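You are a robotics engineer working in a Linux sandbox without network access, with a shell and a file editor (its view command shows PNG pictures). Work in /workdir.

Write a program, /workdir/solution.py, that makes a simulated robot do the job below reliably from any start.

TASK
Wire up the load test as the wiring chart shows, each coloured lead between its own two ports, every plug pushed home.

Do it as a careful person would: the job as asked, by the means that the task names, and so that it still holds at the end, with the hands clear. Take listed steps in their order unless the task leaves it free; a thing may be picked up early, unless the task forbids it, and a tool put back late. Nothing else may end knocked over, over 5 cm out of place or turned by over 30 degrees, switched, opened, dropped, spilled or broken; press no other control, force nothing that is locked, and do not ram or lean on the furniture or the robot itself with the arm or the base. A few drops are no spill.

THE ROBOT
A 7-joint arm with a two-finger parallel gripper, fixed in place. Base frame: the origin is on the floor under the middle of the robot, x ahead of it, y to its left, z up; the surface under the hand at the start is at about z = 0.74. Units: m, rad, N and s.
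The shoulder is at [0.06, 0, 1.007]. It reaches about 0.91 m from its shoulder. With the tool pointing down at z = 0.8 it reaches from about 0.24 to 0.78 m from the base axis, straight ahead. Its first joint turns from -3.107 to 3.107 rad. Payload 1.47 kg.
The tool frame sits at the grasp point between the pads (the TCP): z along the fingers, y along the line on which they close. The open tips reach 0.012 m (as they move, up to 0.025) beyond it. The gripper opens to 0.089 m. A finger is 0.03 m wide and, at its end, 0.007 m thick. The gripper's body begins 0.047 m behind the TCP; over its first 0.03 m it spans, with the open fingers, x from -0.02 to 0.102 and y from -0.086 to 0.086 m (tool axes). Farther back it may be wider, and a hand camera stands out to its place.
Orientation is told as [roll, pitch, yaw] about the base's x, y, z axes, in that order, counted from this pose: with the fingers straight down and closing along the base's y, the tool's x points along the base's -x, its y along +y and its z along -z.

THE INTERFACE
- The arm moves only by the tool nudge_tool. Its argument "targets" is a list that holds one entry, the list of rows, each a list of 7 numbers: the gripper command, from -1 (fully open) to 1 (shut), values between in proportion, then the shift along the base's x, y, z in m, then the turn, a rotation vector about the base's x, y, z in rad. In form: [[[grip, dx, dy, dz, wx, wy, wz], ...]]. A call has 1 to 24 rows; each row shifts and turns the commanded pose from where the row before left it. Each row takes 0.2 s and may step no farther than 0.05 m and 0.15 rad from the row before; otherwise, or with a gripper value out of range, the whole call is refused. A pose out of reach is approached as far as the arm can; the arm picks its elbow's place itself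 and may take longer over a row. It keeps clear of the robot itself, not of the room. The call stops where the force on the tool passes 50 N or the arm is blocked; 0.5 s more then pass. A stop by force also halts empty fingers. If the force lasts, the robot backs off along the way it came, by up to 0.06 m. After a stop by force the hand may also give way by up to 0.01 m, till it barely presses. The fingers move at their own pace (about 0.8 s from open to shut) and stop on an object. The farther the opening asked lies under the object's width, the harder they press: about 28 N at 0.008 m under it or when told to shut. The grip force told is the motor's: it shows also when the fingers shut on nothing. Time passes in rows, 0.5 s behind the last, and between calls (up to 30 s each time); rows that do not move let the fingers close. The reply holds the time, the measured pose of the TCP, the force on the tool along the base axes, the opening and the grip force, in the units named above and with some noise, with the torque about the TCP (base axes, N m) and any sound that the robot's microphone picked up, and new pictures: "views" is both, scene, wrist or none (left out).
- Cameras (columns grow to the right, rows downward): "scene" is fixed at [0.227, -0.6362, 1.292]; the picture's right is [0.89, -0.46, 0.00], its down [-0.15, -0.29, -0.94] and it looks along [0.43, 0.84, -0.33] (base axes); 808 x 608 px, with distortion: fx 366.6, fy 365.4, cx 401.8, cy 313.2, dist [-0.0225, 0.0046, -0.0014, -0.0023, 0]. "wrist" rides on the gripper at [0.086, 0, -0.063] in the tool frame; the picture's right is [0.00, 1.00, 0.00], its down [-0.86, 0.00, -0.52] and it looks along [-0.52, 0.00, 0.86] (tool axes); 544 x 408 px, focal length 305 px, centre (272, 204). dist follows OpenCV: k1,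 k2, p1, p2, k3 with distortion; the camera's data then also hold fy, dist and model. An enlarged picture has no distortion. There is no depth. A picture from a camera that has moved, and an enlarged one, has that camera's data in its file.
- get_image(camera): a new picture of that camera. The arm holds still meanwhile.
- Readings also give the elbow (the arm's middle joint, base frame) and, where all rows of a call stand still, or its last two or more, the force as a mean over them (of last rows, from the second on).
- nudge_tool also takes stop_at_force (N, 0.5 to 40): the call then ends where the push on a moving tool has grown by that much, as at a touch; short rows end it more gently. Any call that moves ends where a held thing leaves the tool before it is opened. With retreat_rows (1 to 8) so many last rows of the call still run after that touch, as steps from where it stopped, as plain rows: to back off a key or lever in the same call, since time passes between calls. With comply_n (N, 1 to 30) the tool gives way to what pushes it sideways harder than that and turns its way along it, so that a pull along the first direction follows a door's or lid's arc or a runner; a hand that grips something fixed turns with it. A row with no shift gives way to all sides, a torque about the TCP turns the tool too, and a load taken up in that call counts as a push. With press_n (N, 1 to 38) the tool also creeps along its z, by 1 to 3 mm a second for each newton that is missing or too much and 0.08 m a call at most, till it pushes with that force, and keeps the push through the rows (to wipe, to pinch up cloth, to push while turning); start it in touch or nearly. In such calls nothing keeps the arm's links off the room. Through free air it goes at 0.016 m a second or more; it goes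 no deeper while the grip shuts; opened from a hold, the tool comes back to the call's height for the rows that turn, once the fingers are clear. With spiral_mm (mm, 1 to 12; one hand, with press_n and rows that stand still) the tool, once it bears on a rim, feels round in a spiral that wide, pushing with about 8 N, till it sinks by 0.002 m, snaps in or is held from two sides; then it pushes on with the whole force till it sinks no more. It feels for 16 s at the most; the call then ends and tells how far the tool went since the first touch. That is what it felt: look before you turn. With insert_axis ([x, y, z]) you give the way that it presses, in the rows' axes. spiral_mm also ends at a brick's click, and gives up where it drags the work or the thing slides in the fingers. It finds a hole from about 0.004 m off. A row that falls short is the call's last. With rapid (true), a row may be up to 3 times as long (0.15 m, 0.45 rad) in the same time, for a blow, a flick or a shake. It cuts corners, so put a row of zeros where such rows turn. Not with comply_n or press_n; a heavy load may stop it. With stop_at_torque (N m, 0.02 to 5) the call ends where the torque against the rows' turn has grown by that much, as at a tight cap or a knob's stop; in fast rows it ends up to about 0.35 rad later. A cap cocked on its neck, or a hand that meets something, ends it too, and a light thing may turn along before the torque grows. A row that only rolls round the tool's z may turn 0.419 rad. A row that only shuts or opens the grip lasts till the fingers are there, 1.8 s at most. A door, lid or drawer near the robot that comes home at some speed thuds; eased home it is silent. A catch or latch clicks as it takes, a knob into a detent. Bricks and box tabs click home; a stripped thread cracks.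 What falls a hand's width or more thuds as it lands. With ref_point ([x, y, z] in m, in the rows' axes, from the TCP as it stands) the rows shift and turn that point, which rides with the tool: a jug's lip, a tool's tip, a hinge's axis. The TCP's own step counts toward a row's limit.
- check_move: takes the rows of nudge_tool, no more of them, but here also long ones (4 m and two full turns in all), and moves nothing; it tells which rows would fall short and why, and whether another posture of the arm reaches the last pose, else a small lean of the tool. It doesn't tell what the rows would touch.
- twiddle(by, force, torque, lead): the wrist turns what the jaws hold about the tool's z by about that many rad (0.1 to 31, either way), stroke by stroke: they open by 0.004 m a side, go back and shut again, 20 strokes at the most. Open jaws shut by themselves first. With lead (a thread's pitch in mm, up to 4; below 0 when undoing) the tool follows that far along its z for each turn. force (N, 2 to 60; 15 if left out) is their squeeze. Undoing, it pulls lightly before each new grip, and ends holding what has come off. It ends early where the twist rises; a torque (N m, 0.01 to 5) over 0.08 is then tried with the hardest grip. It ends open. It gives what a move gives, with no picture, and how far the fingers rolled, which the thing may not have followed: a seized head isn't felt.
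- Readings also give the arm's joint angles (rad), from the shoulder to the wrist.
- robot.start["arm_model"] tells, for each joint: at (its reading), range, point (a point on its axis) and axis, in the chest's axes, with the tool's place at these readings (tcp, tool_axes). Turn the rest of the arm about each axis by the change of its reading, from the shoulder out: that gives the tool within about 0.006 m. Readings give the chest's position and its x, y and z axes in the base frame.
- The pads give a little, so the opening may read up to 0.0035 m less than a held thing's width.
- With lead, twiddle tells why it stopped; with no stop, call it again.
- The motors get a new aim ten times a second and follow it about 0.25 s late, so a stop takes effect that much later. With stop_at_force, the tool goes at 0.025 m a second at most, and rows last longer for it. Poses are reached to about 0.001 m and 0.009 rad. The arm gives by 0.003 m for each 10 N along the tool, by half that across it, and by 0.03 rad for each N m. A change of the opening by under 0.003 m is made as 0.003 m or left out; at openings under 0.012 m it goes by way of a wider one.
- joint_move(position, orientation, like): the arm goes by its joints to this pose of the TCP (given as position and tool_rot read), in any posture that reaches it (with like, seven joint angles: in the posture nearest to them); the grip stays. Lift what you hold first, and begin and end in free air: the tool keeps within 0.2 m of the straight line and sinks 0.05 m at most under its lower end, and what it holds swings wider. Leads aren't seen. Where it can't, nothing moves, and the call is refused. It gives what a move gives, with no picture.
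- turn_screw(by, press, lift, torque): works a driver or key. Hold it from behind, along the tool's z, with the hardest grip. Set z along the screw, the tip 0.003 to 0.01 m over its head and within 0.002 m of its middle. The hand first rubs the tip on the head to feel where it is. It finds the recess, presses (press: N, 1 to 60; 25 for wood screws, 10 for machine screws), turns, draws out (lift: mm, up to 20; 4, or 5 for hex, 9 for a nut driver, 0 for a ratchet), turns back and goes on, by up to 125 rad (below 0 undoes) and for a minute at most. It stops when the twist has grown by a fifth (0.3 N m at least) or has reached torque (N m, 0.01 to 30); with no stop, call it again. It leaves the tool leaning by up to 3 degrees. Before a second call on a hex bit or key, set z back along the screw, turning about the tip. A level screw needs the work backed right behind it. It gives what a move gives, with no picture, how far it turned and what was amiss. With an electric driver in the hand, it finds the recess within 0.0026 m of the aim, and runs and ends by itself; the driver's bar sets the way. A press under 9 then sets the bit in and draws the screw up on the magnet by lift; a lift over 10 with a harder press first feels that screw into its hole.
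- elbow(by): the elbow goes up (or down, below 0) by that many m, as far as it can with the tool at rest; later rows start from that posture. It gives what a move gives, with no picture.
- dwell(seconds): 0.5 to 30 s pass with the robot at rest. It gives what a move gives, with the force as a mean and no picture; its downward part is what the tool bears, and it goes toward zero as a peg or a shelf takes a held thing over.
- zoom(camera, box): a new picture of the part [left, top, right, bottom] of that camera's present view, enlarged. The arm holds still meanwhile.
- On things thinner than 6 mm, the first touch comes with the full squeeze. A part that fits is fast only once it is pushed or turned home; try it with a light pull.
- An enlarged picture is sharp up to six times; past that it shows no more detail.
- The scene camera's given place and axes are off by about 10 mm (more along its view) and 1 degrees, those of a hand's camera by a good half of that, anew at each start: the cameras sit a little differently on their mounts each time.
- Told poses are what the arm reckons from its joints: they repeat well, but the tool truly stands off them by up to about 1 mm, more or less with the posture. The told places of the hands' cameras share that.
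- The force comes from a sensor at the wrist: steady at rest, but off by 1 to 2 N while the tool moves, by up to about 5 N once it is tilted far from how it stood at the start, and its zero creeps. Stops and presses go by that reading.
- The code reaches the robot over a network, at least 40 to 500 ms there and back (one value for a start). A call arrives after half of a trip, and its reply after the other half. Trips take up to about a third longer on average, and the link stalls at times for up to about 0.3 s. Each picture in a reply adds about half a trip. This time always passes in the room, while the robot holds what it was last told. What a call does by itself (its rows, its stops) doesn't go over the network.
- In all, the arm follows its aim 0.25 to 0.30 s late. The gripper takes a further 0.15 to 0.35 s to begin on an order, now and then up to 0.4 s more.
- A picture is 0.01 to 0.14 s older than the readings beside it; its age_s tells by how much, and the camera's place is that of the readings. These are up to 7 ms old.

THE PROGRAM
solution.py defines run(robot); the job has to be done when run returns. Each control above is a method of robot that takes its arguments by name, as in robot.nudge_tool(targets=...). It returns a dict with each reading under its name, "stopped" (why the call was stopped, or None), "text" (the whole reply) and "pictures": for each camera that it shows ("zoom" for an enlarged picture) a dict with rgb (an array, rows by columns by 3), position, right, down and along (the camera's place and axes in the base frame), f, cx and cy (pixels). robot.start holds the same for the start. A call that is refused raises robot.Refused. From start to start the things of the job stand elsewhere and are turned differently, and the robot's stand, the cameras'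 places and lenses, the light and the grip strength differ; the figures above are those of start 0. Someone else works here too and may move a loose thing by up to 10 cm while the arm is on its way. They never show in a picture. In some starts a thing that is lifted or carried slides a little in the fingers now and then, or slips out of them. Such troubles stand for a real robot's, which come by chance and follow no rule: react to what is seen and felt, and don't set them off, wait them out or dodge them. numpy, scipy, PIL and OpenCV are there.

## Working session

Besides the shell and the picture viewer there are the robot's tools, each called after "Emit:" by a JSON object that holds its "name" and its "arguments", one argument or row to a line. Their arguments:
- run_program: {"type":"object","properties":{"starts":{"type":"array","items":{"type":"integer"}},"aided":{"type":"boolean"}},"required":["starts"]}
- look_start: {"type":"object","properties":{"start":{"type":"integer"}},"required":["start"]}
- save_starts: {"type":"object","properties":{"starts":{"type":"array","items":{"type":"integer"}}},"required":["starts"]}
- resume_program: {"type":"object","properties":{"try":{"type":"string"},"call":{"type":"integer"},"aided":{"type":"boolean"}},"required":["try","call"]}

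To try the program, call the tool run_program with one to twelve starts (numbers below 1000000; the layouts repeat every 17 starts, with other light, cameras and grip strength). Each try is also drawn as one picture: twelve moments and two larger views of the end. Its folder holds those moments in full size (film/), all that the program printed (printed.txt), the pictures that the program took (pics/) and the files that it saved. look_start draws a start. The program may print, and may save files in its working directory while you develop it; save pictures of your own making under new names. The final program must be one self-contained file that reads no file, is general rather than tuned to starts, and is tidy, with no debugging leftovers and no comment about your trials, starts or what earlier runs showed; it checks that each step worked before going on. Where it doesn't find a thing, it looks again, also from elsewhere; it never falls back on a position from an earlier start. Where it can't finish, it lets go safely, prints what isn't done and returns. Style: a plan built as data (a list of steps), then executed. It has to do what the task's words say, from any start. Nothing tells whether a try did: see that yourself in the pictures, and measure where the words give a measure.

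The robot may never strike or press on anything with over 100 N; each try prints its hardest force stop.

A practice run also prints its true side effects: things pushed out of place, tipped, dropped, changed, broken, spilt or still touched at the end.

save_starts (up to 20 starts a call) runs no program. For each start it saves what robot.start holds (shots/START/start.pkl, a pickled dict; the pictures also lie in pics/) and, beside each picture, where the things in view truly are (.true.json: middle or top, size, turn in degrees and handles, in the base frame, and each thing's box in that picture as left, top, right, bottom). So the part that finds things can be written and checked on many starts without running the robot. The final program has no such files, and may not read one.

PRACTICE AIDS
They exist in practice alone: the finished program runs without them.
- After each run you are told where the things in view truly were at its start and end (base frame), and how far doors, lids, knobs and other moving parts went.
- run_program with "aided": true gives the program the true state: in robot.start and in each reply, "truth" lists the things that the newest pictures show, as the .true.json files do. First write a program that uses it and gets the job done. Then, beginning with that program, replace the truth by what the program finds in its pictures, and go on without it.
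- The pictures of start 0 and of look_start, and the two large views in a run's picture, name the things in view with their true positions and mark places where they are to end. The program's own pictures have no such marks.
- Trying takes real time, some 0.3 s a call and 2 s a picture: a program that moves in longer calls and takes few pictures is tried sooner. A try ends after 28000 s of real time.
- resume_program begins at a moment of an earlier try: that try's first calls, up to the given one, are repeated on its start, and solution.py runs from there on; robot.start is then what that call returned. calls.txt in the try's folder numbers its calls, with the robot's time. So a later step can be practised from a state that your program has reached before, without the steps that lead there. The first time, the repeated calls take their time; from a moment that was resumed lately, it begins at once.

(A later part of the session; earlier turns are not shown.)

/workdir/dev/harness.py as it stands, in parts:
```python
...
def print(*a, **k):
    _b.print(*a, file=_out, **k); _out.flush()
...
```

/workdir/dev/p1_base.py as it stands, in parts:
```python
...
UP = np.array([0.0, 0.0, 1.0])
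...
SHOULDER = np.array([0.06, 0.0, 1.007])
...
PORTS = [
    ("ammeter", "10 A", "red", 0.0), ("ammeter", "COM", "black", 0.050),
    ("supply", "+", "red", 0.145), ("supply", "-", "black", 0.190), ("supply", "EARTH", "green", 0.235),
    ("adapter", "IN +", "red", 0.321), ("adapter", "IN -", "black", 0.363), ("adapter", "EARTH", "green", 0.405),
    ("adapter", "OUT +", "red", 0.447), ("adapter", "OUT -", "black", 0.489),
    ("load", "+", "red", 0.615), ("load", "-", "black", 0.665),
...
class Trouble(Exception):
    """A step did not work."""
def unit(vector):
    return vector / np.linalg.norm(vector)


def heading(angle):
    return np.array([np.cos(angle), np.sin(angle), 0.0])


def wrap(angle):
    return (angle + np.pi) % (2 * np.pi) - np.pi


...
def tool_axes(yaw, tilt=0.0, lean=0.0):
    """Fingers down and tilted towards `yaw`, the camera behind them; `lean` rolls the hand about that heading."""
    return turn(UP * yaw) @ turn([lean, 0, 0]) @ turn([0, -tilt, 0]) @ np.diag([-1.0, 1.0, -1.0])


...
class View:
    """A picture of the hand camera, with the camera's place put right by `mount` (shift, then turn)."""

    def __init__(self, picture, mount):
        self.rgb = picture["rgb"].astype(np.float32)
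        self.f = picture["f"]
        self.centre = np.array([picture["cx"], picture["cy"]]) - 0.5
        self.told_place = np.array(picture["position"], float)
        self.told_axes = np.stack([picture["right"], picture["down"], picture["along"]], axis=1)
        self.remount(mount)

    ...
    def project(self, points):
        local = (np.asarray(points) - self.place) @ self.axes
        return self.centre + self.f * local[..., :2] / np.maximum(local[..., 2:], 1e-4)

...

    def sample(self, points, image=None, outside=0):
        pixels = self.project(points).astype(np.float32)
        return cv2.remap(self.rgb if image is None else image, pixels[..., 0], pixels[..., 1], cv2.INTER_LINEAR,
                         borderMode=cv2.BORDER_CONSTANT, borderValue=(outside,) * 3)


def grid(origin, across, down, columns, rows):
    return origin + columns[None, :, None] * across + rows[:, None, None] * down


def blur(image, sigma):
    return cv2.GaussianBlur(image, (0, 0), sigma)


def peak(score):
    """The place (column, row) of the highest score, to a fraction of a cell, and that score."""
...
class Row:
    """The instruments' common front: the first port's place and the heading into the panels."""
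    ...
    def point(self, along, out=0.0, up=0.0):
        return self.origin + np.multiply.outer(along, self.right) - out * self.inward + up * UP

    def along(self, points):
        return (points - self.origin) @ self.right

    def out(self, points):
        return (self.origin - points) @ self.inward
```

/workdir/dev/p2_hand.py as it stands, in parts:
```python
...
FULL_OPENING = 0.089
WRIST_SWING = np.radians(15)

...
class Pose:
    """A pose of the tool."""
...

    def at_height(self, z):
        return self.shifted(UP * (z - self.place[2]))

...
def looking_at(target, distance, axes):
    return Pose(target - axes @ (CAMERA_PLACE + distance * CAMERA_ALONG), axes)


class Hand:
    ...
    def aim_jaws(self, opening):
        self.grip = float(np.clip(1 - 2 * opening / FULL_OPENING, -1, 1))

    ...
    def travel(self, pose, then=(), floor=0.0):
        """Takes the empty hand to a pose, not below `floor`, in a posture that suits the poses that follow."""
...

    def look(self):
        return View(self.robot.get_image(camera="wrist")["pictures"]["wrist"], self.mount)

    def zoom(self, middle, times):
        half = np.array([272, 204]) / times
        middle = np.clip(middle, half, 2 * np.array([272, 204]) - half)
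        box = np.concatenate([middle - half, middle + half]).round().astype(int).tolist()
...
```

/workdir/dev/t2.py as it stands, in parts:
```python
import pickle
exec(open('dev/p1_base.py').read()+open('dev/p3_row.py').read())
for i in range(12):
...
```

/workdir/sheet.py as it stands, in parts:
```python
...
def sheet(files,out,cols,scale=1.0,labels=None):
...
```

```bash
cd /workdir; grep -n -i "heard\|click" runs/007_start16/out.txt | head; grep -n -B4 -A3 "heard" runs/007_start16/out.txt | cut -c1-260 | head -60; ls runs/007_start16 runs/007_start16/pics | head -80
```

```text
80:   [60] t=82.4 nudge [1.5 0.  0. ]  -> [0.58, 0.4103, 0.8069] [-0.003, -0.133, -0.004] F[-12.7, -6.6, 0.9] o0.0124 g28.1 q7=-2.424 ez=1.183  mean force: [-12.69, -6.42, 0.96] heard: snap
151:   [106] t=130.2 nudge [1.5 0.  0. ]  -> [0.5809, 0.2651, 0.807] [-0.003, -0.126, 0.0] F[-13.6, -0.9, 3.3] o0.0124 g28.0 q7=-2.632 ez=1.2369  mean force: [-13.76, -0.77, 3.44] heard: snap
289:   [196] t=223.6 nudge [1.5 0.  0. ]  -> [0.5795, 0.005, 0.8076] [-0.003, -0.117, 0.004] F[-14.9, -0.9, 0.2] o0.0124 g28.0 q7=-3.002 ez=1.2662  mean force: [-15.04, -0.84, 0.02] heard: snap
76-   [58] t=79.9 nudge [1.5 0.  0. ]  -> [0.5766, 0.4105, 0.8069] [-0.003, -0.133, -0.004] F[-12.4, -5.9, 1.3] o0.0124 g27.7 q7=-2.421 ez=1.1849  mean force: [-12.18, -5.77, 1.12]
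77->> step tip depth 13.1 right 0.3 up -1.1  F in -12.4 right 5.9 up 1.3 [-0.08, 0.09, -0.19] 0.0124
78-   [59] t=81.2 nudge [1.5 0.  0. ]  -> [0.5783, 0.4106, 0.807] [-0.003, -0.133, -0.004] F[-12.5, -6.2, 0.9] o0.0124 g28.2 q7=-2.421 ez=1.1841  mean force: [-12.4, -6.25, 0.97]
79->> step tip depth 14.8 right 0.2 up -1.0  F in -12.5 right 6.2 up 0.9 [-0.14, 0.08, -0.22] 0.0124
80:   [60] t=82.4 nudge [1.5 0.  0. ]  -> [0.58, 0.4103, 0.8069] [-0.003, -0.133, -0.004] F[-12.7, -6.6, 0.9] o0.0124 g28.1 q7=-2.424 ez=1.183  mean force: [-12.69, -6.42, 0.96] heard: snap
81->> step tip depth 16.5 right 0.5 up -1.1  F in -12.7 right 6.6 up 0.9 [-0.1, 0.06, -0.21] 0.0124
82-   [61] t=83.7 nudge [1.5 0.  0. ]  -> [0.5809, 0.4105, 0.807] [-0.005, -0.133, -0.004] F[-14.1, -7.2, 1.3] o0.0124 g28.0 q7=-2.426 ez=1.182  mean force: [-14.1, -7.12, 1.63]
83->> step tip depth 17.4 right 0.3 up -1.0  F in -14.1 right 7.2 up 1.3 [-0.11, 0.05, -0.19] 0.0124
--
147-   [104] t=127.7 nudge [1.5 0.  0. ]  -> [0.5766, 0.2652, 0.8073] [-0.003, -0.124, -0.001] F[-16.3, -1.2, 5.5] o0.0124 g27.9 q7=-2.628 ez=1.2379  mean force: [-16.5, -1.22, 5.59]
148->> step tip depth 13.4 right -1.1 up -0.8  F in -16.3 right 1.2 up 5.5 [-0.03, 0.1, -0.05] 0.0124
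149-   [105] t=128.9 nudge [1.5 0.  0. ]  -> [0.577, 0.2651, 0.8073] [-0.003, -0.122, 0.001] F[-18.4, -1.1, 6.2] o0.0124 g27.9 q7=-2.63 ez=1.2381  mean force: [-18.48, -1.32, 6.3]
150->> step tip depth 13.7 right -1.1 up -0.9  F in -18.4 right 1.1 up 6.2 [-0.06, 0.1, -0.06] 0.0124
151:   [106] t=130.2 nudge [1.5 0.  0. ]  -> [0.5809, 0.2651, 0.807] [-0.003, -0.126, 0.0] F[-13.6, -0.9, 3.3] o0.0124 g28.0 q7=-2.632 ez=1.2369  mean force: [-13.76, -0.77, 3.44] heard: snap
152->> step tip depth 17.7 right -1.0 up -1.0  F in -13.6 right 0.9 up 3.3 [0.01, 0.03, -0.02] 0.0124
153-   [107] t=131.5 nudge [1.5 0.  0. ]  -> [0.5809, 0.2651, 0.8069] [-0.003, -0.126, 0.0] F[-14.8, -1.1, 4.0] o0.0124 g28.1 q7=-2.632 ez=1.2369  mean force: [-14.77, -0.93, 3.96]
154->> step tip depth 17.7 right -1.0 up -1.1  F in -14.8 right 1.1 up 4.0 [0.04, 0.0, -0.02] 0.0124
--
285-   [194] t=221.1 nudge [1.5 0.  0. ]  -> [0.5768, 0.0051, 0.8077] [-0.003, -0.115, 0.002] F[-13.8, -1.1, -0.4] o0.0124 g28.2 q7=-3.002 ez=1.267  mean force: [-13.52, -1.0, -0.42]
286->> step tip depth 13.4 right 0.4 up -4.2  F in -13.8 right 1.1 up -0.4 [0.03, 0.17, -0.03] 0.0124
287-   [195] t=222.3 nudge [1.5 0.  0. ]  -> [0.5769, 0.005, 0.8078] [-0.003, -0.115, 0.003] F[-17.1, -0.6, 1.3] o0.0124 g28.0 q7=-3.004 ez=1.267  mean force: [-17.15, -0.61, 1.17]
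288->> step tip depth 13.5 right 0.5 up -4.1  F in -17.1 right 0.6 up 1.3 [0.01, 0.14, -0.03] 0.0124
289:   [196] t=223.6 nudge [1.5 0.  0. ]  -> [0.5795, 0.005, 0.8076] [-0.003, -0.117, 0.004] F[-14.9, -0.9, 0.2] o0.0124 g28.0 q7=-3.002 ez=1.2662  mean force: [-15.04, -0.84, 0.02] heard: snap
290->> step tip depth 16.1 right 0.4 up -4.2  F in -14.9 right 0.9 up 0.2 [0.01, 0.08, -0.03] 0.0124
291-   [197] t=224.9 nudge [1.5 0.  0. ]  -> [0.5805, 0.005, 0.8076] [-0.003, -0.117, 0.004] F[-16.6, -0.9, 0.9] o0.0124 g27.8 q7=-3.002 ez=1.2651  mean force: [-16.22, -0.71, 0.47]
292->> step tip depth 17.1 right 0.4 up -4.2  F in -16.6 right 0.9 up 0.9 [0.07, 0.04, -0.01] 0.0124
runs/007_start16:
calls.txt
film
film.png
log.pkl
out.txt
pics
printed.txt
solution.py

runs/007_start16/pics:
000_scene.json
000_scene.png
000_wrist.json
000_wrist.png
004_wrist.json
004_wrist.png
007_wrist.json
007_wrist.png
009_wrist.json
009_wrist.png
012_wrist.json
012_wrist.png
014_wrist.json
014_wrist.png
017_wrist.json
017_wrist.png
022_wrist.json
022_wrist.png
024_wrist.json
024_wrist.png
027_wrist.json
027_wrist.png
032_wrist.json
032_wrist.png
034_wrist.json
034_wrist.png
040_wrist.json
040_wrist.png
041_zoom.json
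041_zoom.png
044_wrist.json
044_wrist.png
045_zoom.json
045_zoom.png
049_wrist.json
049_wrist.png
050_zoom.json
050_zoom.png
058_zoom.json
058_zoom.png
076_wrist.json
076_wrist.png
077_zoom.json
077_zoom.png
082_wrist.json
082_wrist.png
083_zoom.json
083_zoom.png
086_wrist.json
086_wrist.png
088_wrist.json
088_wrist.png
094_wrist.json
094_wrist.png
095_zoom.json
095_zoom.png
097_wrist.json
097_wrist.png
098_zoom.json
098_zoom.png
103_wrist.json
103_wrist.png
104_zoom.json
104_zoom.png
111_zoom.json
111_zoom.png
129_wrist.json
129_wrist.png
130_zoom.json
```

```bash
cd /workdir; cat sheet.py; python -c "
import pickle
L=pickle.load(open('runs/006_start0/log.pkl','rb'))
for i,(n,k,r) in enumerate(L):
    if r.get('pictures'): print(i,n,list(r['pictures']),r.get('position'),r.get('tool_rot'),r.get('opening'))
L=pickle.load(open('runs/007_start16/log.pkl','rb'))
for i,(n,k,r) in enumerate(L):
    if r.get('pictures'): print(i,n,list(r['pictures']),r.get('position'),r.get('tool_rot'),r.get('opening'))
" | cut -c1-120; ls runs/006_start0/pics | grep png
```

```text
import sys,cv2,numpy as np
def sheet(files,out,cols,scale=1.0,labels=None):
    ims=[]
    for i,f in enumerate(files):
        im=cv2.imread(f) if isinstance(f,str) else f.copy()
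        im=cv2.resize(im,None,fx=scale,fy=scale,interpolation=cv2.INTER_AREA if scale<1 else cv2.INTER_CUBIC)
        if labels: cv2.putText(im,str(labels[i]),(5,20),0,0.7,(255,0,255),2)
        ims.append(im)
    h=max(i.shape[0] for i in ims);w=max(i.shape[1] for i in ims)
    rows=(len(ims)+cols-1)//cols
    S=np.zeros((rows*h,cols*w,3),np.uint8)
    for i,im in enumerate(ims): S[i//cols*h:i//cols*h+im.shape[0],i%cols*w:i%cols*w+im.shape[1]]=im
    cv2.imwrite(out,S)
0 start ['scene', 'wrist'] [0.3905, 0.0312, 1.0976] [0.0, 0.0, 0.0] 0.0889
2 get_image ['wrist'] None None None
4 get_image ['wrist'] None None None
8 get_image ['wrist'] None None None
10 get_image ['wrist'] None None None
12 get_image ['wrist'] None None None
16 get_image ['wrist'] None None None
18 get_image ['wrist'] None None None
22 get_image ['wrist'] None None None
23 zoom ['zoom'] None None None
24 zoom ['zoom'] None None None
25 zoom ['zoom'] None None None
27 get_image ['wrist'] None None None
29 get_image ['wrist'] None None None
31 get_image ['wrist'] None None None
33 get_image ['wrist'] None None None
35 get_image ['wrist'] None None None
38 get_image ['wrist'] None None None
40 get_image ['wrist'] None None None
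42 get_image ['wrist'] None None None
44 get_image ['wrist'] None None None
45 zoom ['zoom'] None None None
49 get_image ['wrist'] None None None
53 get_image ['wrist'] None None None
55 get_image ['wrist'] None None None
0 start ['scene', 'wrist'] [0.3794, 0.261, 1.0875] [0.0, 0.0, 0.0] 0.0888
4 get_image ['wrist'] None None None
6 get_image ['wrist'] None None None
8 get_image ['wrist'] None None None
10 get_image ['wrist'] None None None
12 get_image ['wrist'] None None None
14 get_image ['wrist'] None None None
18 get_image ['wrist'] None None None
20 get_image ['wrist'] None None None
22 get_image ['wrist'] None None None
26 get_image ['wrist'] None None None
28 get_image ['wrist'] None None None
33 get_image ['wrist'] None None None
34 zoom ['zoom'] None None None
36 get_image ['wrist'] None None None
37 zoom ['zoom'] None None None
41 get_image ['wrist'] None None None
42 zoom ['zoom'] None None None
48 zoom ['zoom'] None None None
63 get_image ['wrist'] None None None
64 zoom ['zoom'] None None None
68 get_image ['wrist'] None None None
69 zoom ['zoom'] None None None
71 get_image ['wrist'] None None None
73 get_image ['wrist'] None None None
78 get_image ['wrist'] None None None
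79 zoom ['zoom'] None None None
81 get_image ['wrist'] None None None
82 zoom ['zoom'] None None None
86 get_image ['wrist'] None None None
87 zoom ['zoom'] None None None
93 zoom ['zoom'] None None None
108 get_image ['wrist'] None None None
109 zoom ['zoom'] None None None
113 get_image ['wrist'] None None None
114 zoom ['zoom'] None None None
116 get_image ['wrist'] None None None
118 get_image ['wrist'] None None None
123 get_image ['wrist'] None None None
124 zoom ['zoom'] None None None
126 get_image ['wrist'] None None None
127 zoom ['zoom'] None None None
131 get_image ['wrist'] None None None
132 zoom ['zoom'] None None None
138 zoom ['zoom'] None None None
153 get_image ['wrist'] None None None
154 zoom ['zoom'] None None None
158 get_image ['wrist'] None None None
159 zoom ['zoom'] None None None
161 get_image ['wrist'] None None None
163 get_image ['wrist'] None None None
168 get_image ['wrist'] None None None
169 zoom ['zoom'] None None None
171 get_image ['wrist'] None None None
172 zoom ['zoom'] None None None
176 get_image ['wrist'] None None None
177 zoom ['zoom'] None None None
183 zoom ['zoom'] None None None
198 get_image ['wrist'] None None None
199 zoom ['zoom'] None None None
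203 get_image ['wrist'] None None None
204 zoom ['zoom'] None None None
000_scene.png
000_wrist.png
002_wrist.png
005_wrist.png
010_wrist.png
013_wrist.png
015_wrist.png
021_wrist.png
024_wrist.png
029_wrist.png
030_zoom.png
031_zoom.png
032_zoom.png
035_wrist.png
037_wrist.png
040_wrist.png
042_wrist.png
045_wrist.png
049_wrist.png
051_wrist.png
053_wrist.png
056_wrist.png
057_zoom.png
062_wrist.png
067_wrist.png
070_wrist.png
```

```bash
cd /workdir; python -c "
import pickle,cv2
from sheet import sheet
ims=[]
for s in (0,14):
    L=pickle.load(open(f'runs/006_start{s}/log.pkl','rb'))
    P=[r['pictures']['wrist']['rgb'] for n,k,r in L if n=='get_image']
    ims+= [p[::-1,::-1,::-1] for p in P[-3:]]
sheet(ims,'v/a.png',3,1.0)
L=pickle.load(open('runs/007_start16/log.pkl','rb'))
ims=[list(L[i][2]['pictures'].values())[0]['rgb'][::-1,::-1,::-1] for i in (26,28,33,34,36,37,41,42,68)]
sheet(ims,'v/b.png',3,1.0)
"
```

```text
(no output)
```

View /workdir/v/a.png

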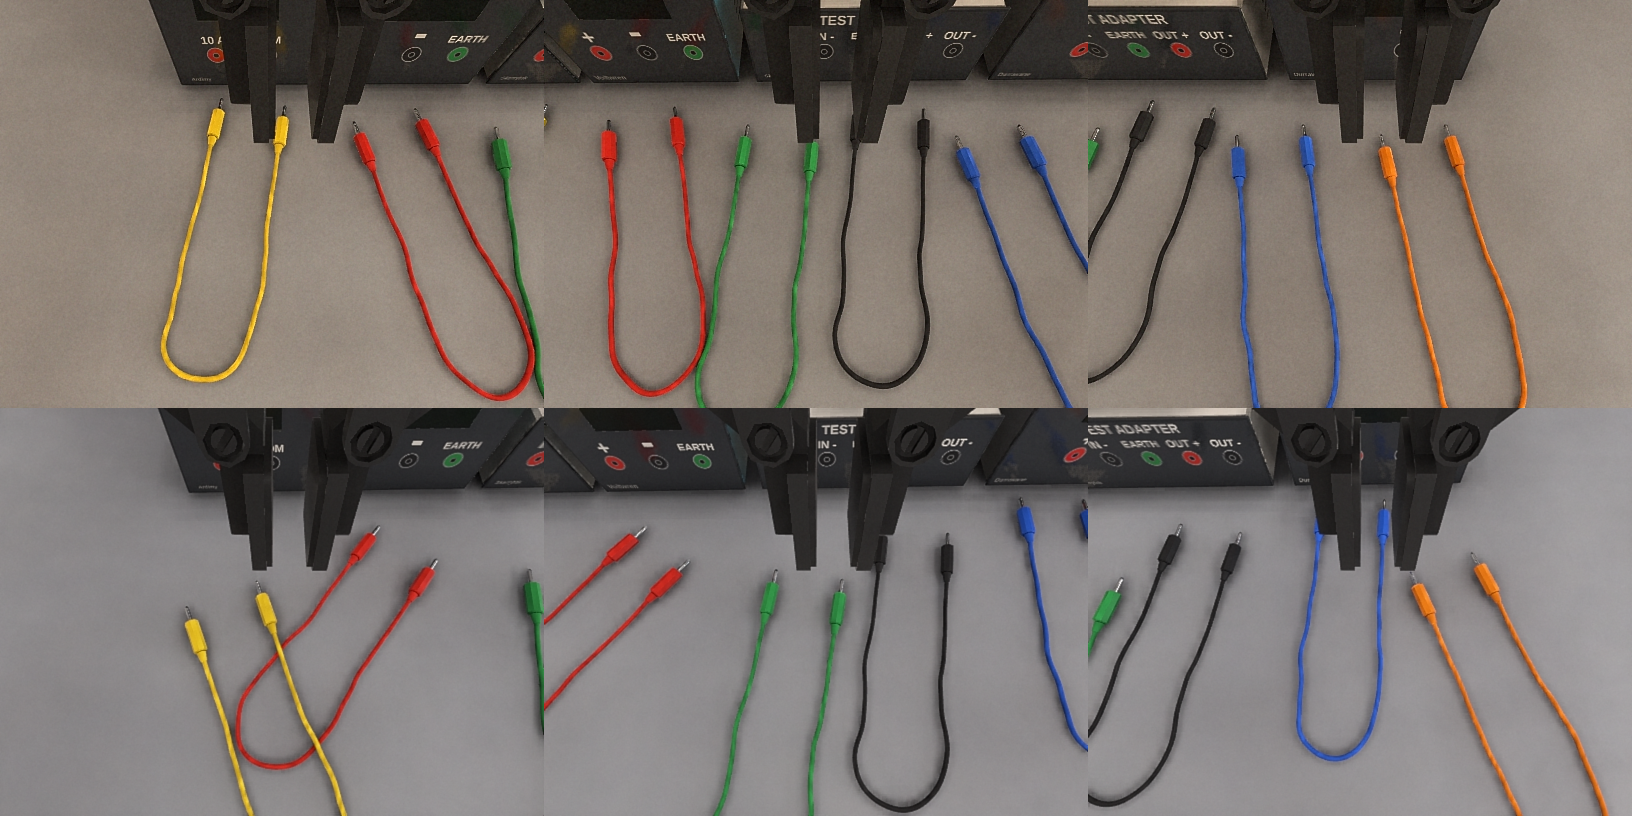

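View /workdir/v/b.png

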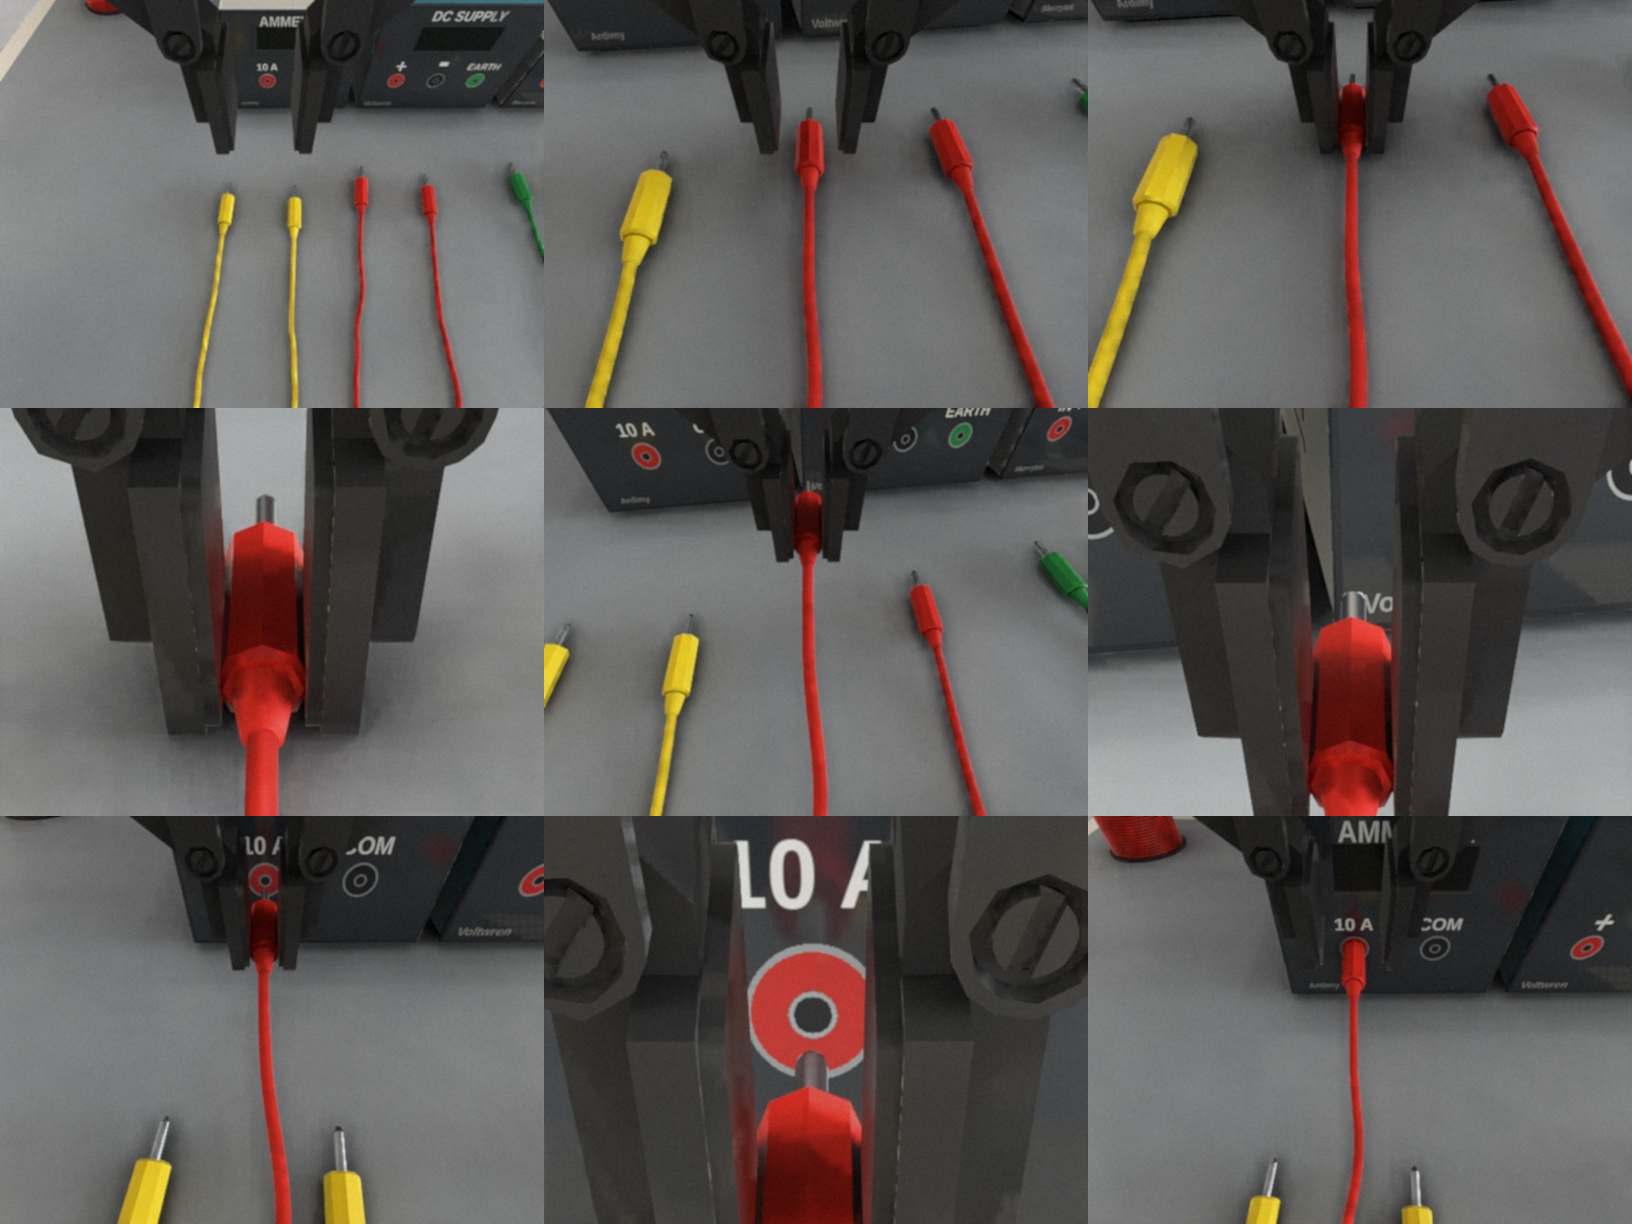

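```bash
cd /workdir; cat > dev/lib.py <<'E'
import pickle,sys,os
sys.path.insert(0,'/workdir')
from sheet import sheet
PARTS=[p for p in sorted(os.listdir('/workdir/dev')) if p[0]=='p' and p[1].isdigit() and p.endswith('.py')]
for _p in PARTS: exec(compile(open('/workdir/dev/'+_p).read(),_p,'exec'))
def bgr(a): return np.clip(a,0,255).astype(np.uint8)[...,::-1].copy()
def flip(a): return bgr(a)[::-1,::-1].copy()
def log(run): return pickle.load(open(f'/workdir/runs/{run}/log.pkl','rb'))
E
python -c "
exec(open('dev/lib.py').read())
cal=pickle.load(open('dev/cal006.pkl','rb'))
ims=[]
for s in (0,9,14):
    L=log(f'006_start{s}'); m,o,y=cal[s]; row=Row(o,y)
    i=[i for i,(n,k,r) in enumerate(L) if n=='zoom'][0]-1
    v=View(L[i][2]['pictures']['wrist'],m)
    if s==0: ims.append(flip(v.rgb))
    ims.append(bgr(v.sample(grid(row.point(0,-.22,0),row.right,UP,np.arange(0,.7,.001),np.arange(.42,.05,-.001)))))
sheet(ims,'v/a.png',2,1.0)
"
```

```text
(no output)
```

View /workdir/v/a.png

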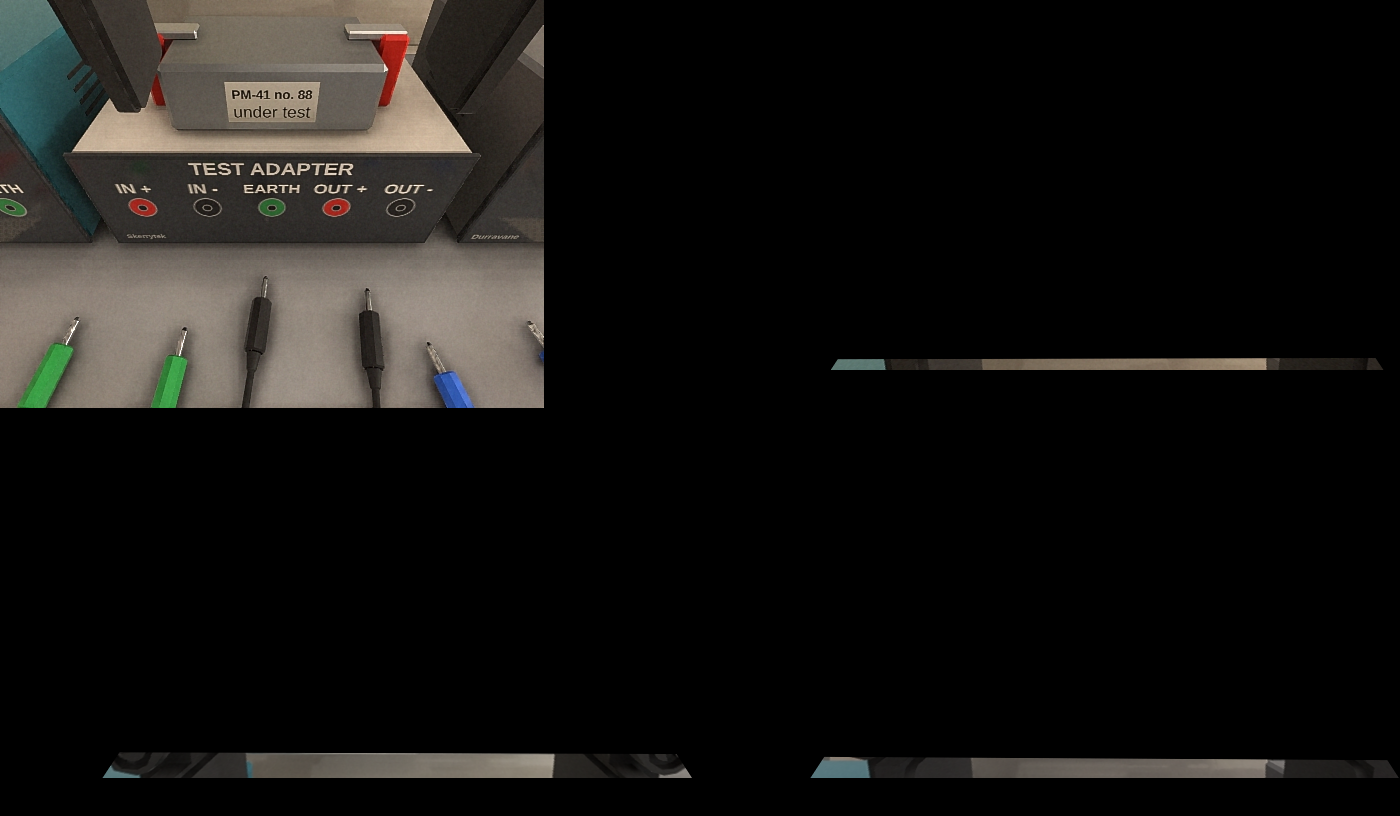

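```bash
cd /workdir; python -c "
exec(open('dev/lib.py').read())
cal=pickle.load(open('dev/cal006.pkl','rb'))
ims=[]
for s in (0,9,14):
    L=log(f'006_start{s}'); m,o,y=cal[s]; row=Row(o,y)
    V=[View(r['pictures']['wrist'],m) for n,k,r in L if n=='get_image']
    v=max(V,key=lambda v:v.axes[2,2])
    print(row.out(v.place),v.place[2],row.out(SHOULDER),row.along(SHOULDER))
    if s==0: ims.append(flip(v.rgb))
    ims.append(bgr(v.sample(grid(row.point(0,-.22,0),row.right,UP,np.arange(0,.7,.001),np.arange(.42,.05,-.001)))))
sheet(ims,'v/a.png',2,.9)
"
```

```text
0.25179791899986537 0.9813387302152696 0.6126759499498939 0.20280376287035945
0.27576965018690436 0.9866284379538045 0.6126231426239603 0.5026818189763799
0.27441045001534103 0.9843777312196627 0.5945908047855201 0.15945013710289474
```

View /workdir/v/a.png

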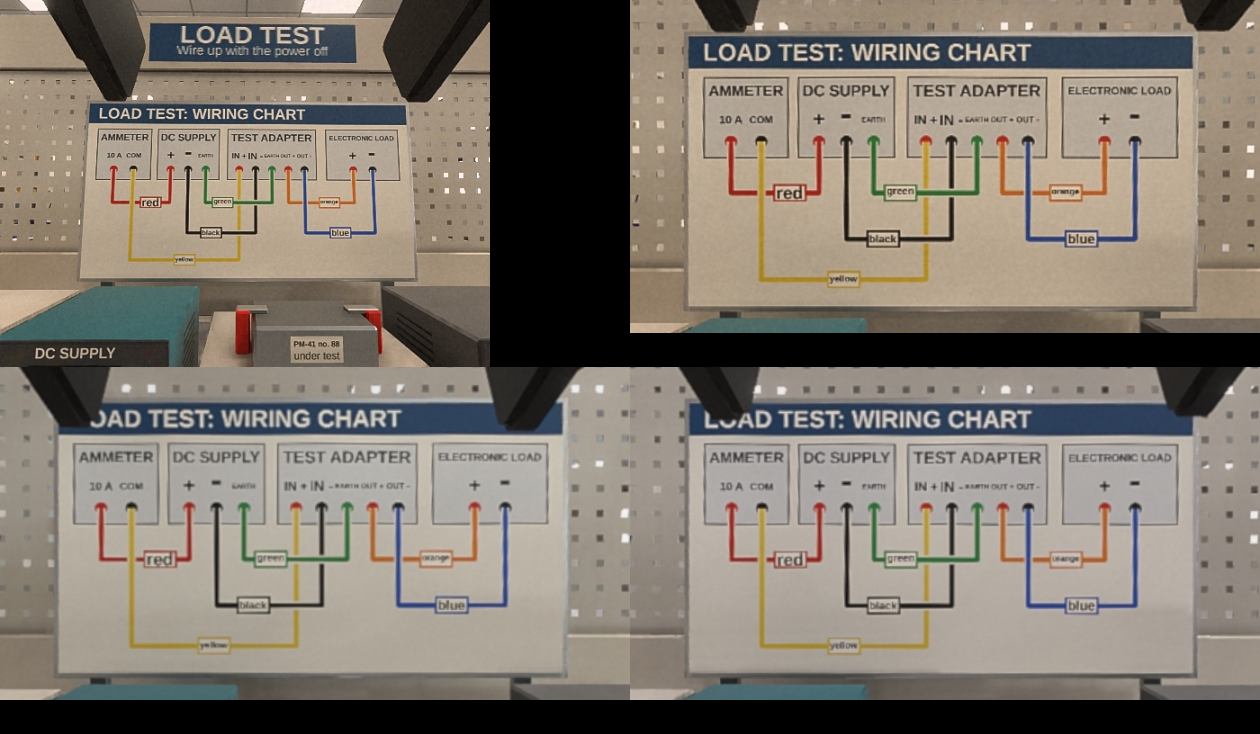

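```bash
cd /workdir; python - <<'E'
import re
s=open('dev/p1_base.py').read()
s=s.replace('''    def __init__(self, picture, mount):
        self.rgb = picture["rgb"].astype(np.float32)
''','''    def __init__(self, picture, mount):
        self.rgb = picture["rgb"].astype(np.float32)
        self.free = np.ones(self.rgb.shape[:2], np.float32)
''')
s=s.replace('''    def sample(self, points, image=None, outside=0):
        pixels = self.project(points).astype(np.float32)
        return cv2.remap(self.rgb if image is None else image, pixels[..., 0], pixels[..., 1], cv2.INTER_LINEAR,
                         borderMode=cv2.BORDER_CONSTANT, borderValue=(outside,) * 3)
''','''    def hide(self, outline):
        cv2.fillPoly(self.free, [self.project(outline).round().astype(np.int32)], 0.0)

    def sample(self, points, image=None):
        pixels = self.project(points).astype(np.float32)
        return cv2.remap(self.rgb if image is None else image, pixels[..., 0], pixels[..., 1], cv2.INTER_LINEAR)
''')
open('dev/p1_base.py','w').write(s)
s=open('dev/p2_hand.py').read()
s=s.replace('''    def look(self):
        return View(self.robot.get_image(camera="wrist")["pictures"]["wrist"], self.mount)
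''','''    def look(self):
        view = View(self.robot.get_image(camera="wrist")["pictures"]["wrist"], self.mount)
        for side in (-1, 1):
            view.hide(self.pose.point((FINGER_OUTLINE + [0, self.opening / 2, 0]) * [1, side, 1]))
        return view
''')
s=s.replace('''    def at_height(self, z):''','''    def point(self, local):
        return self.place + local @ self.axes.T

    def at_height(self, z):''')
s=s.replace('''WRIST_SWING =''','''FINGER_OUTLINE = np.array([[0.015, -0.002, 0.027], [0.015, 0.009, 0.027], [0.015, 0.015, 0.012], [0.015, 0.035, -0.03],
                           [0.0, 0.03, -0.05], [0.0, -0.02, -0.05], [-0.015, -0.002, -0.01], [-0.015, -0.002, 0.027]])
WRIST_SWING =''')
open('dev/p2_hand.py','w').write(s)
E
cat > dev/p5_see.py <<'E'
LEAD_HUES = {"red": 0, "orange": 25, "yellow": 50, "green": 135, "blue": 222}
COLOURS = [*LEAD_HUES, "black"]


class Patch:
    """A view's colours at a grid of points: how far something covers the plain ground there, and in which colour."""

    def __init__(self, view, points, cell, valid=True):
        self.eye, self.points, self.cell = view.place, points, cell
        self.valid = valid & (view.sample(points, view.free) > 0.99)
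        rgb = view.sample(points, blur(view.rgb, 0.6))
        rgb /= np.median(rgb[self.valid], axis=0) + 1 if self.valid.any() else 255
        rgb[~self.valid] = 1.0
        low = rgb.min(axis=-1)
        size = int(0.026 / cell) | 1
        ground = blur(cv2.morphologyEx(blur(low, 0.001 / cell), cv2.MORPH_CLOSE, np.ones((size, size))), 0.003 / cell)
        self.cover = np.clip((0.8 - low / (ground + 0.01)) / 0.45, 0, 1) * self.valid
        smooth = blur(rgb, 0.0007 / cell)
        hue = cv2.cvtColor(smooth, cv2.COLOR_RGB2HSV)[..., :1]
        nearest = np.abs((hue - list(LEAD_HUES.values()) + 180) % 360 - 180).argmin(axis=-1)
        grey = np.ptp(smooth, axis=-1) < 0.06 + 0.15 * (ground - smooth.min(axis=-1))
        self.colour = np.where(grey, COLOURS.index("black"), nearest)

    def share(self, colour):
        return self.cover * (self.colour == COLOURS.index(colour))


CHART_BEHIND = 0.22


def chart_lines(view, row):
    """The colours of the lines that leave the chart's ports, from left to right, or None."""
    cell = 0.001
    patch = Patch(view, grid(row.point(0.0, -CHART_BEHIND), row.right, UP,
                             np.arange(0.08, 0.61, cell), np.arange(0.19, 0.28, cell)), cell)
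    shares = np.stack([ndimage.uniform_filter(patch.share(colour), (7, 3)) for colour in COLOURS], axis=-1)
    readings = []
    for line in shares:
        runs, count = ndimage.label(line.sum(axis=-1) > 0.3)
        colours = tuple(COLOURS[line[runs == run + 1].sum(axis=0).argmax()] for run in range(count))
        if count == len(PORTS) and all(colours.count(colour) == 2 for colour in COLOURS):
            readings.append(colours)
    best = max(readings, key=readings.count, default=None)
    return best if readings.count(best) >= 4 else None


def read_chart(hand, row):
    """The colour of the lead that the chart shows at each port."""
    hand.aim_jaws(FULL_OPENING)
    for along, distance, tilt in ((0.34, 0.44, 65), (0.36, 0.40, 60), (0.30, 0.48, 58), (0.38, 0.42, 70)):
        axes = tool_axes(row.yaw, np.radians(tilt))
        try:
            hand.travel(looking_at(row.point(along, -CHART_BEHIND, 0.25), distance, axes))
        except Trouble:
            continue
        if colours := chart_lines(hand.look(), row):
            return colours
    raise Trouble("the wiring chart could not be read")


PIN_LENGTH = 0.018
BODY_LENGTH = 0.031
BODY_RADIUS = 0.0062
CONE_LENGTH = 0.010
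CORD_RADIUS = 0.002
LYING_BELOW_PORTS = 0.040


@dataclass
class Plug:
    """A plug: the middle of its body's front and the direction of its pin."""
    colour: str
    front: np.ndarray
    axis: np.ndarray
    misfit: float = 0.0

    @property
    def middle(self):
        return self.front - self.axis * BODY_LENGTH / 2

    @property
    def tip(self):
        return self.front + self.axis * PIN_LENGTH

    @property
    def yaw(self):
        return np.arctan2(self.axis[1], self.axis[0])

    def sight(self, eye, points):
        """For each ray: where along the axis it passes nearest, how near, and the cotangent of their angle."""
        rays = points - eye
        rays /= np.linalg.norm(rays, axis=-1, keepdims=True)
        cosine, offset = rays @ self.axis, eye - self.front
        square = np.maximum(1 - cosine ** 2, 0.01)
        along = (offset @ self.axis - cosine * (rays @ offset)) / square
        gap = np.abs(np.cross(rays, self.axis) @ offset) / np.sqrt(square)
        return along, gap, np.abs(cosine) / np.sqrt(square)

    def outline(self, eye, points, soft):
        """How far the body and the cord's end cover these points for the eye, from 0 to 1."""
        along, gap, slant = self.sight(eye, points)
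        bulge = slant * np.sqrt(np.maximum(BODY_RADIUS ** 2 - gap ** 2, 0))
        body = np.minimum(BODY_RADIUS - gap, BODY_LENGTH / 2 + bulge - np.abs(along + BODY_LENGTH / 2))
        radius = np.interp(-along - BODY_LENGTH, [0, CONE_LENGTH, CONE_LENGTH + 0.002], [0.0048, 0.0028, CORD_RADIUS])
        tail = np.minimum(radius - gap, -along - BODY_LENGTH / 2)
        return 0.5 + 0.5 * np.tanh(np.maximum(body, tail) / soft)


def fit_plug(guess, patches, level):
    """The plug near the guess that looks like the patches; from two of them its height over `level` is fitted too."""
    def plug_at(x):
        rise = x[3:] if len(patches) > 1 else np.zeros(2)
        axis = unit(heading(x[2] / 0.02) + UP * (rise[0] - rise[1]) / BODY_LENGTH)
        return Plug(guess.colour, np.array([x[0], x[1], level + rise.mean()]) + axis * BODY_LENGTH / 2, axis)

    def evidence(plug, patch):
        near = patch.valid & (np.linalg.norm(patch.points - plug.middle, axis=-1) < 0.05)
        points, own, cover = patch.points[near], patch.share(plug.colour)[near], patch.cover[near]
        along, gap, _ = plug.sight(patch.eye, points)
        keep = (gap < 0.011) & (along > -0.052) & (along < 0.028)
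        other = (patch.colour[near] != COLOURS.index("black")) & (cover - own > 0.15)
        pin = (gap < 0.0035) & (along > -0.001) & (along < PIN_LENGTH + 0.004) & (plug.colour == "black")
        keep &= ~other & ~pin
        return patch, points[keep], own[keep]

    def errors(x, seen, soft):
        plug = plug_at(x)
        misses = [(plug.outline(patch.eye, points, soft * patch.cell) - own) * patch.cell * 1000
                  for patch, points, own in seen]
        return np.concatenate([*misses, x[3:] / 0.002])

    x = np.array([*guess.middle[:2], guess.yaw * 0.02, 0.0, 0.0])
    for soft in (2.5, 1.0):
        seen = [evidence(plug_at(x), patch) for patch in patches]
        x = least_squares(errors, x, args=(seen, soft), x_scale=0.001, ftol=1e-3, max_nfev=25).x
    plug = plug_at(x)
    seen = [evidence(plug, patch) for patch in patches]
    area = sum((plug.outline(patch.eye, points, patch.cell) * patch.cell ** 2).sum() for patch, points, _ in seen)
    plug.misfit = (errors(x, seen, 1.0)[:-2] ** 2).sum() / (area * 1e6 + 1e-9) if area > 0.00025 * len(seen) else 1.0
    return plug


def plugs_in(patch, colour, level):
    """The plugs of this colour that lie in the patch, the best match first."""
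    share = patch.share(colour)
    thickness = blur(cv2.distanceTransform((share > 0.4).astype(np.uint8), cv2.DIST_L2, 5), 0.002 / patch.cell)
    strip = np.stack(np.meshgrid(np.arange(-0.014, 0.015, 0.002), [-0.004, 0, 0.004]), axis=-1).reshape(-1, 2)
    right, down = patch.points[0, 1] - patch.points[0, 0], patch.points[1, 0] - patch.points[0, 0]
    plugs = []
    for _ in range(6):
        (column, line), radius = peak(thickness)
        if radius * patch.cell < 0.003:
            break
        cv2.circle(thickness, (round(column), round(line)), int(0.014 / patch.cell), 0.0, -1)
        middle = patch.points[0, 0] + column * right + line * down
        fills = {}
        for yaw in np.radians(np.arange(0, 180, 10)):
            steps = strip @ [heading(yaw), heading(yaw + np.pi / 2)] @ np.stack([down, right], axis=1) / patch.cell ** 2
            fills[yaw] = ndimage.map_coordinates(share, (steps + [line, column]).T, order=1).mean()
        axis = heading(max(fills, key=fills.get))
        plugs += [fit_plug(Plug(colour, middle + way * axis * BODY_LENGTH / 2, way * axis), [patch], level)
                  for way in (1, -1)]
    return distinct(plugs)


def distinct(plugs, limit=0.3):
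    kept = []
    for plug in sorted(plugs, key=lambda plug: plug.misfit):
        if plug.misfit < limit and all(np.linalg.norm(plug.middle - other.middle) > 0.012 for other in kept):
            kept.append(plug)
    return kept


def bench_patch(view, row, middle, reach, cell):
    """The bench in front of the panels within `reach` of a point, at the height of a lying plug."""
    steps = np.arange(-reach, reach, cell)
    outs = row.out(middle) + steps
    origin = row.point(row.along(middle), 0.0, -LYING_BELOW_PORTS)
    return Patch(view, grid(origin, row.right, -row.inward, steps, outs[(outs > 0.0) & (outs < 0.38)]), cell)
E
cat > dev/t6.py <<'E'
exec(open('dev/lib.py').read())
import time
cal=pickle.load(open('dev/cal006.pkl','rb'))
def mk(L,i,m):
    v=View(L[i][2]['pictures']['wrist'],m)
    r=[r for n,k,r in L[:i] if 'tool_rot' in r][-1]
    p=Pose(np.array(r['position']),Rotation.from_euler("xyz", r["tool_rot"]).as_matrix() @ tool_axes(0.0))
    for side in (-1,1): v.hide(p.point((FINGER_OUTLINE + [0, r['opening'] / 2, 0]) * [1, side, 1]))
    return v
PAL=np.array([[0,0,255],[0,128,255],[0,255,255],[0,200,0],[255,80,0],[0,0,0]])
def show(p):
    im=200*(1-p.cover[...,None])+p.cover[...,None]*PAL[p.colour]; im[~p.valid]=(200,150,200); return im.astype(np.uint8)
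if __name__=='__main__':
  ims=[]
  for s in (0,9,14):
    L=log(f'006_start{s}'); m,o,y=cal[s]; row=Row(o,y)
    I=[i for i,(n,k,r) in enumerate(L) if n=='get_image']
    V=[mk(L,i,m) for i in I]
    print(chart_lines(max(V,key=lambda v:v.axes[2,2]),row))
    for i,v in list(zip(I,V))[-3:]:
        t=time.time()
        p=bench_patch(v,row,row.point(row.along(v.place),.15),.25,.001)
        ims.append(show(p))
        T=[t for t in L[i][2]['truth'] if 'plug' in t['name']]
        o=''
        for c in COLOURS:
            for q in plugs_in(p,c,o_z:=row.origin[2]-.04):
                tt=[t for t in T if t['name']==c+' plug' and np.linalg.norm(np.array(t['centre'])-q.middle)<.03]
                if tt:
                    e=np.array(tt[0]['centre'])-q.front; o+=f' {c[:3]} {q.misfit:.2f}({e@q.axis*1e3:.1f},{np.cross(q.axis,e)[2]*1e3:.1f},{np.degrees(wrap(q.yaw-np.radians(tt[0]["yaw"]+90))):.0f})'
                else: o+=f' {c[:3]} {q.misfit:.2f}?'
        print(s,o,'%.1fs'%(time.time()-t))
  sheet(ims,'v/a.png',3,.9)
E
python dev/t6.py
```

```text
('red', 'yellow', 'red', 'black', 'green', 'yellow', 'black', 'green', 'orange', 'blue', 'orange', 'blue')
0  red 0.02(-11.7,-0.6,-1) red 0.02(-12.2,-0.9,-1) yel 0.10(-10.8,-0.3,2) gre 0.05(-12.3,0.3,-1) 1.0s
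0  red 0.02(-12.1,0.6,-0) red 0.03(-11.6,1.2,-0) gre 0.05(-12.3,-0.4,-0) gre 0.06(-11.9,1.0,-0) blu 0.02? blu 0.02? bla 0.03(-12.2,-0.4,-1) 1.7s
0  ora 0.02(-12.3,-1.4,1) ora 0.03(-12.2,-1.2,1) blu 0.02? blu 0.03? bla 0.04(-12.3,0.6,0) bla 0.04(-12.0,0.5,0) 1.2s
('red', 'yellow', 'red', 'black', 'green', 'yellow', 'black', 'green', 'orange', 'blue', 'orange', 'blue')
9  red 0.02(-13.5,-1.9,0) red 0.02(-13.5,-1.8,2) yel 0.04(-9.6,-1.7,-0) yel 0.05(-12.8,-2.5,1) gre 0.03(-11.9,-2.1,-1) gre 0.04(-11.8,-1.5,0) 0.9s
9  red 0.02(-12.5,0.3,0) red 0.03(-12.6,-0.7,-0) yel 0.04(-11.0,0.1,1) gre 0.04(-11.5,-0.6,2) gre 0.04(-11.4,-0.8,0) blu 0.02? blu 0.03? bla 0.03(-11.4,-0.7,0) 1.9s
9  ora 0.02(-12.1,-2.8,2) ora 0.03(-11.5,-1.5,1) blu 0.01? blu 0.01? bla 0.04(-12.6,-0.1,1) bla 0.08(-12.9,0.7,3) 1.1s
('red', 'yellow', 'red', 'black', 'green', 'yellow', 'black', 'green', 'orange', 'blue', 'orange', 'blue')
14  red 0.02(-11.3,0.1,0) red 0.03(-10.9,0.6,-1) yel 0.06(-10.3,-0.0,1) yel 0.06(-10.5,-0.4,1) 0.9s
14  red 0.03(-12.0,0.6,1) red 0.03(-12.2,1.0,1) gre 0.02(-11.3,-0.0,0) gre 0.03(-11.1,0.3,0) blu 0.02? bla 0.07(-10.8,-0.5,-0) 1.2s
14  ora 0.02(-11.5,-1.4,-0) ora 0.02(-11.1,-1.0,0) gre 0.11(-11.1,0.6,-1) blu 0.02? bla 0.02(-11.3,0.6,1) bla 0.04(-11.3,1.0,1) 1.1s
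```

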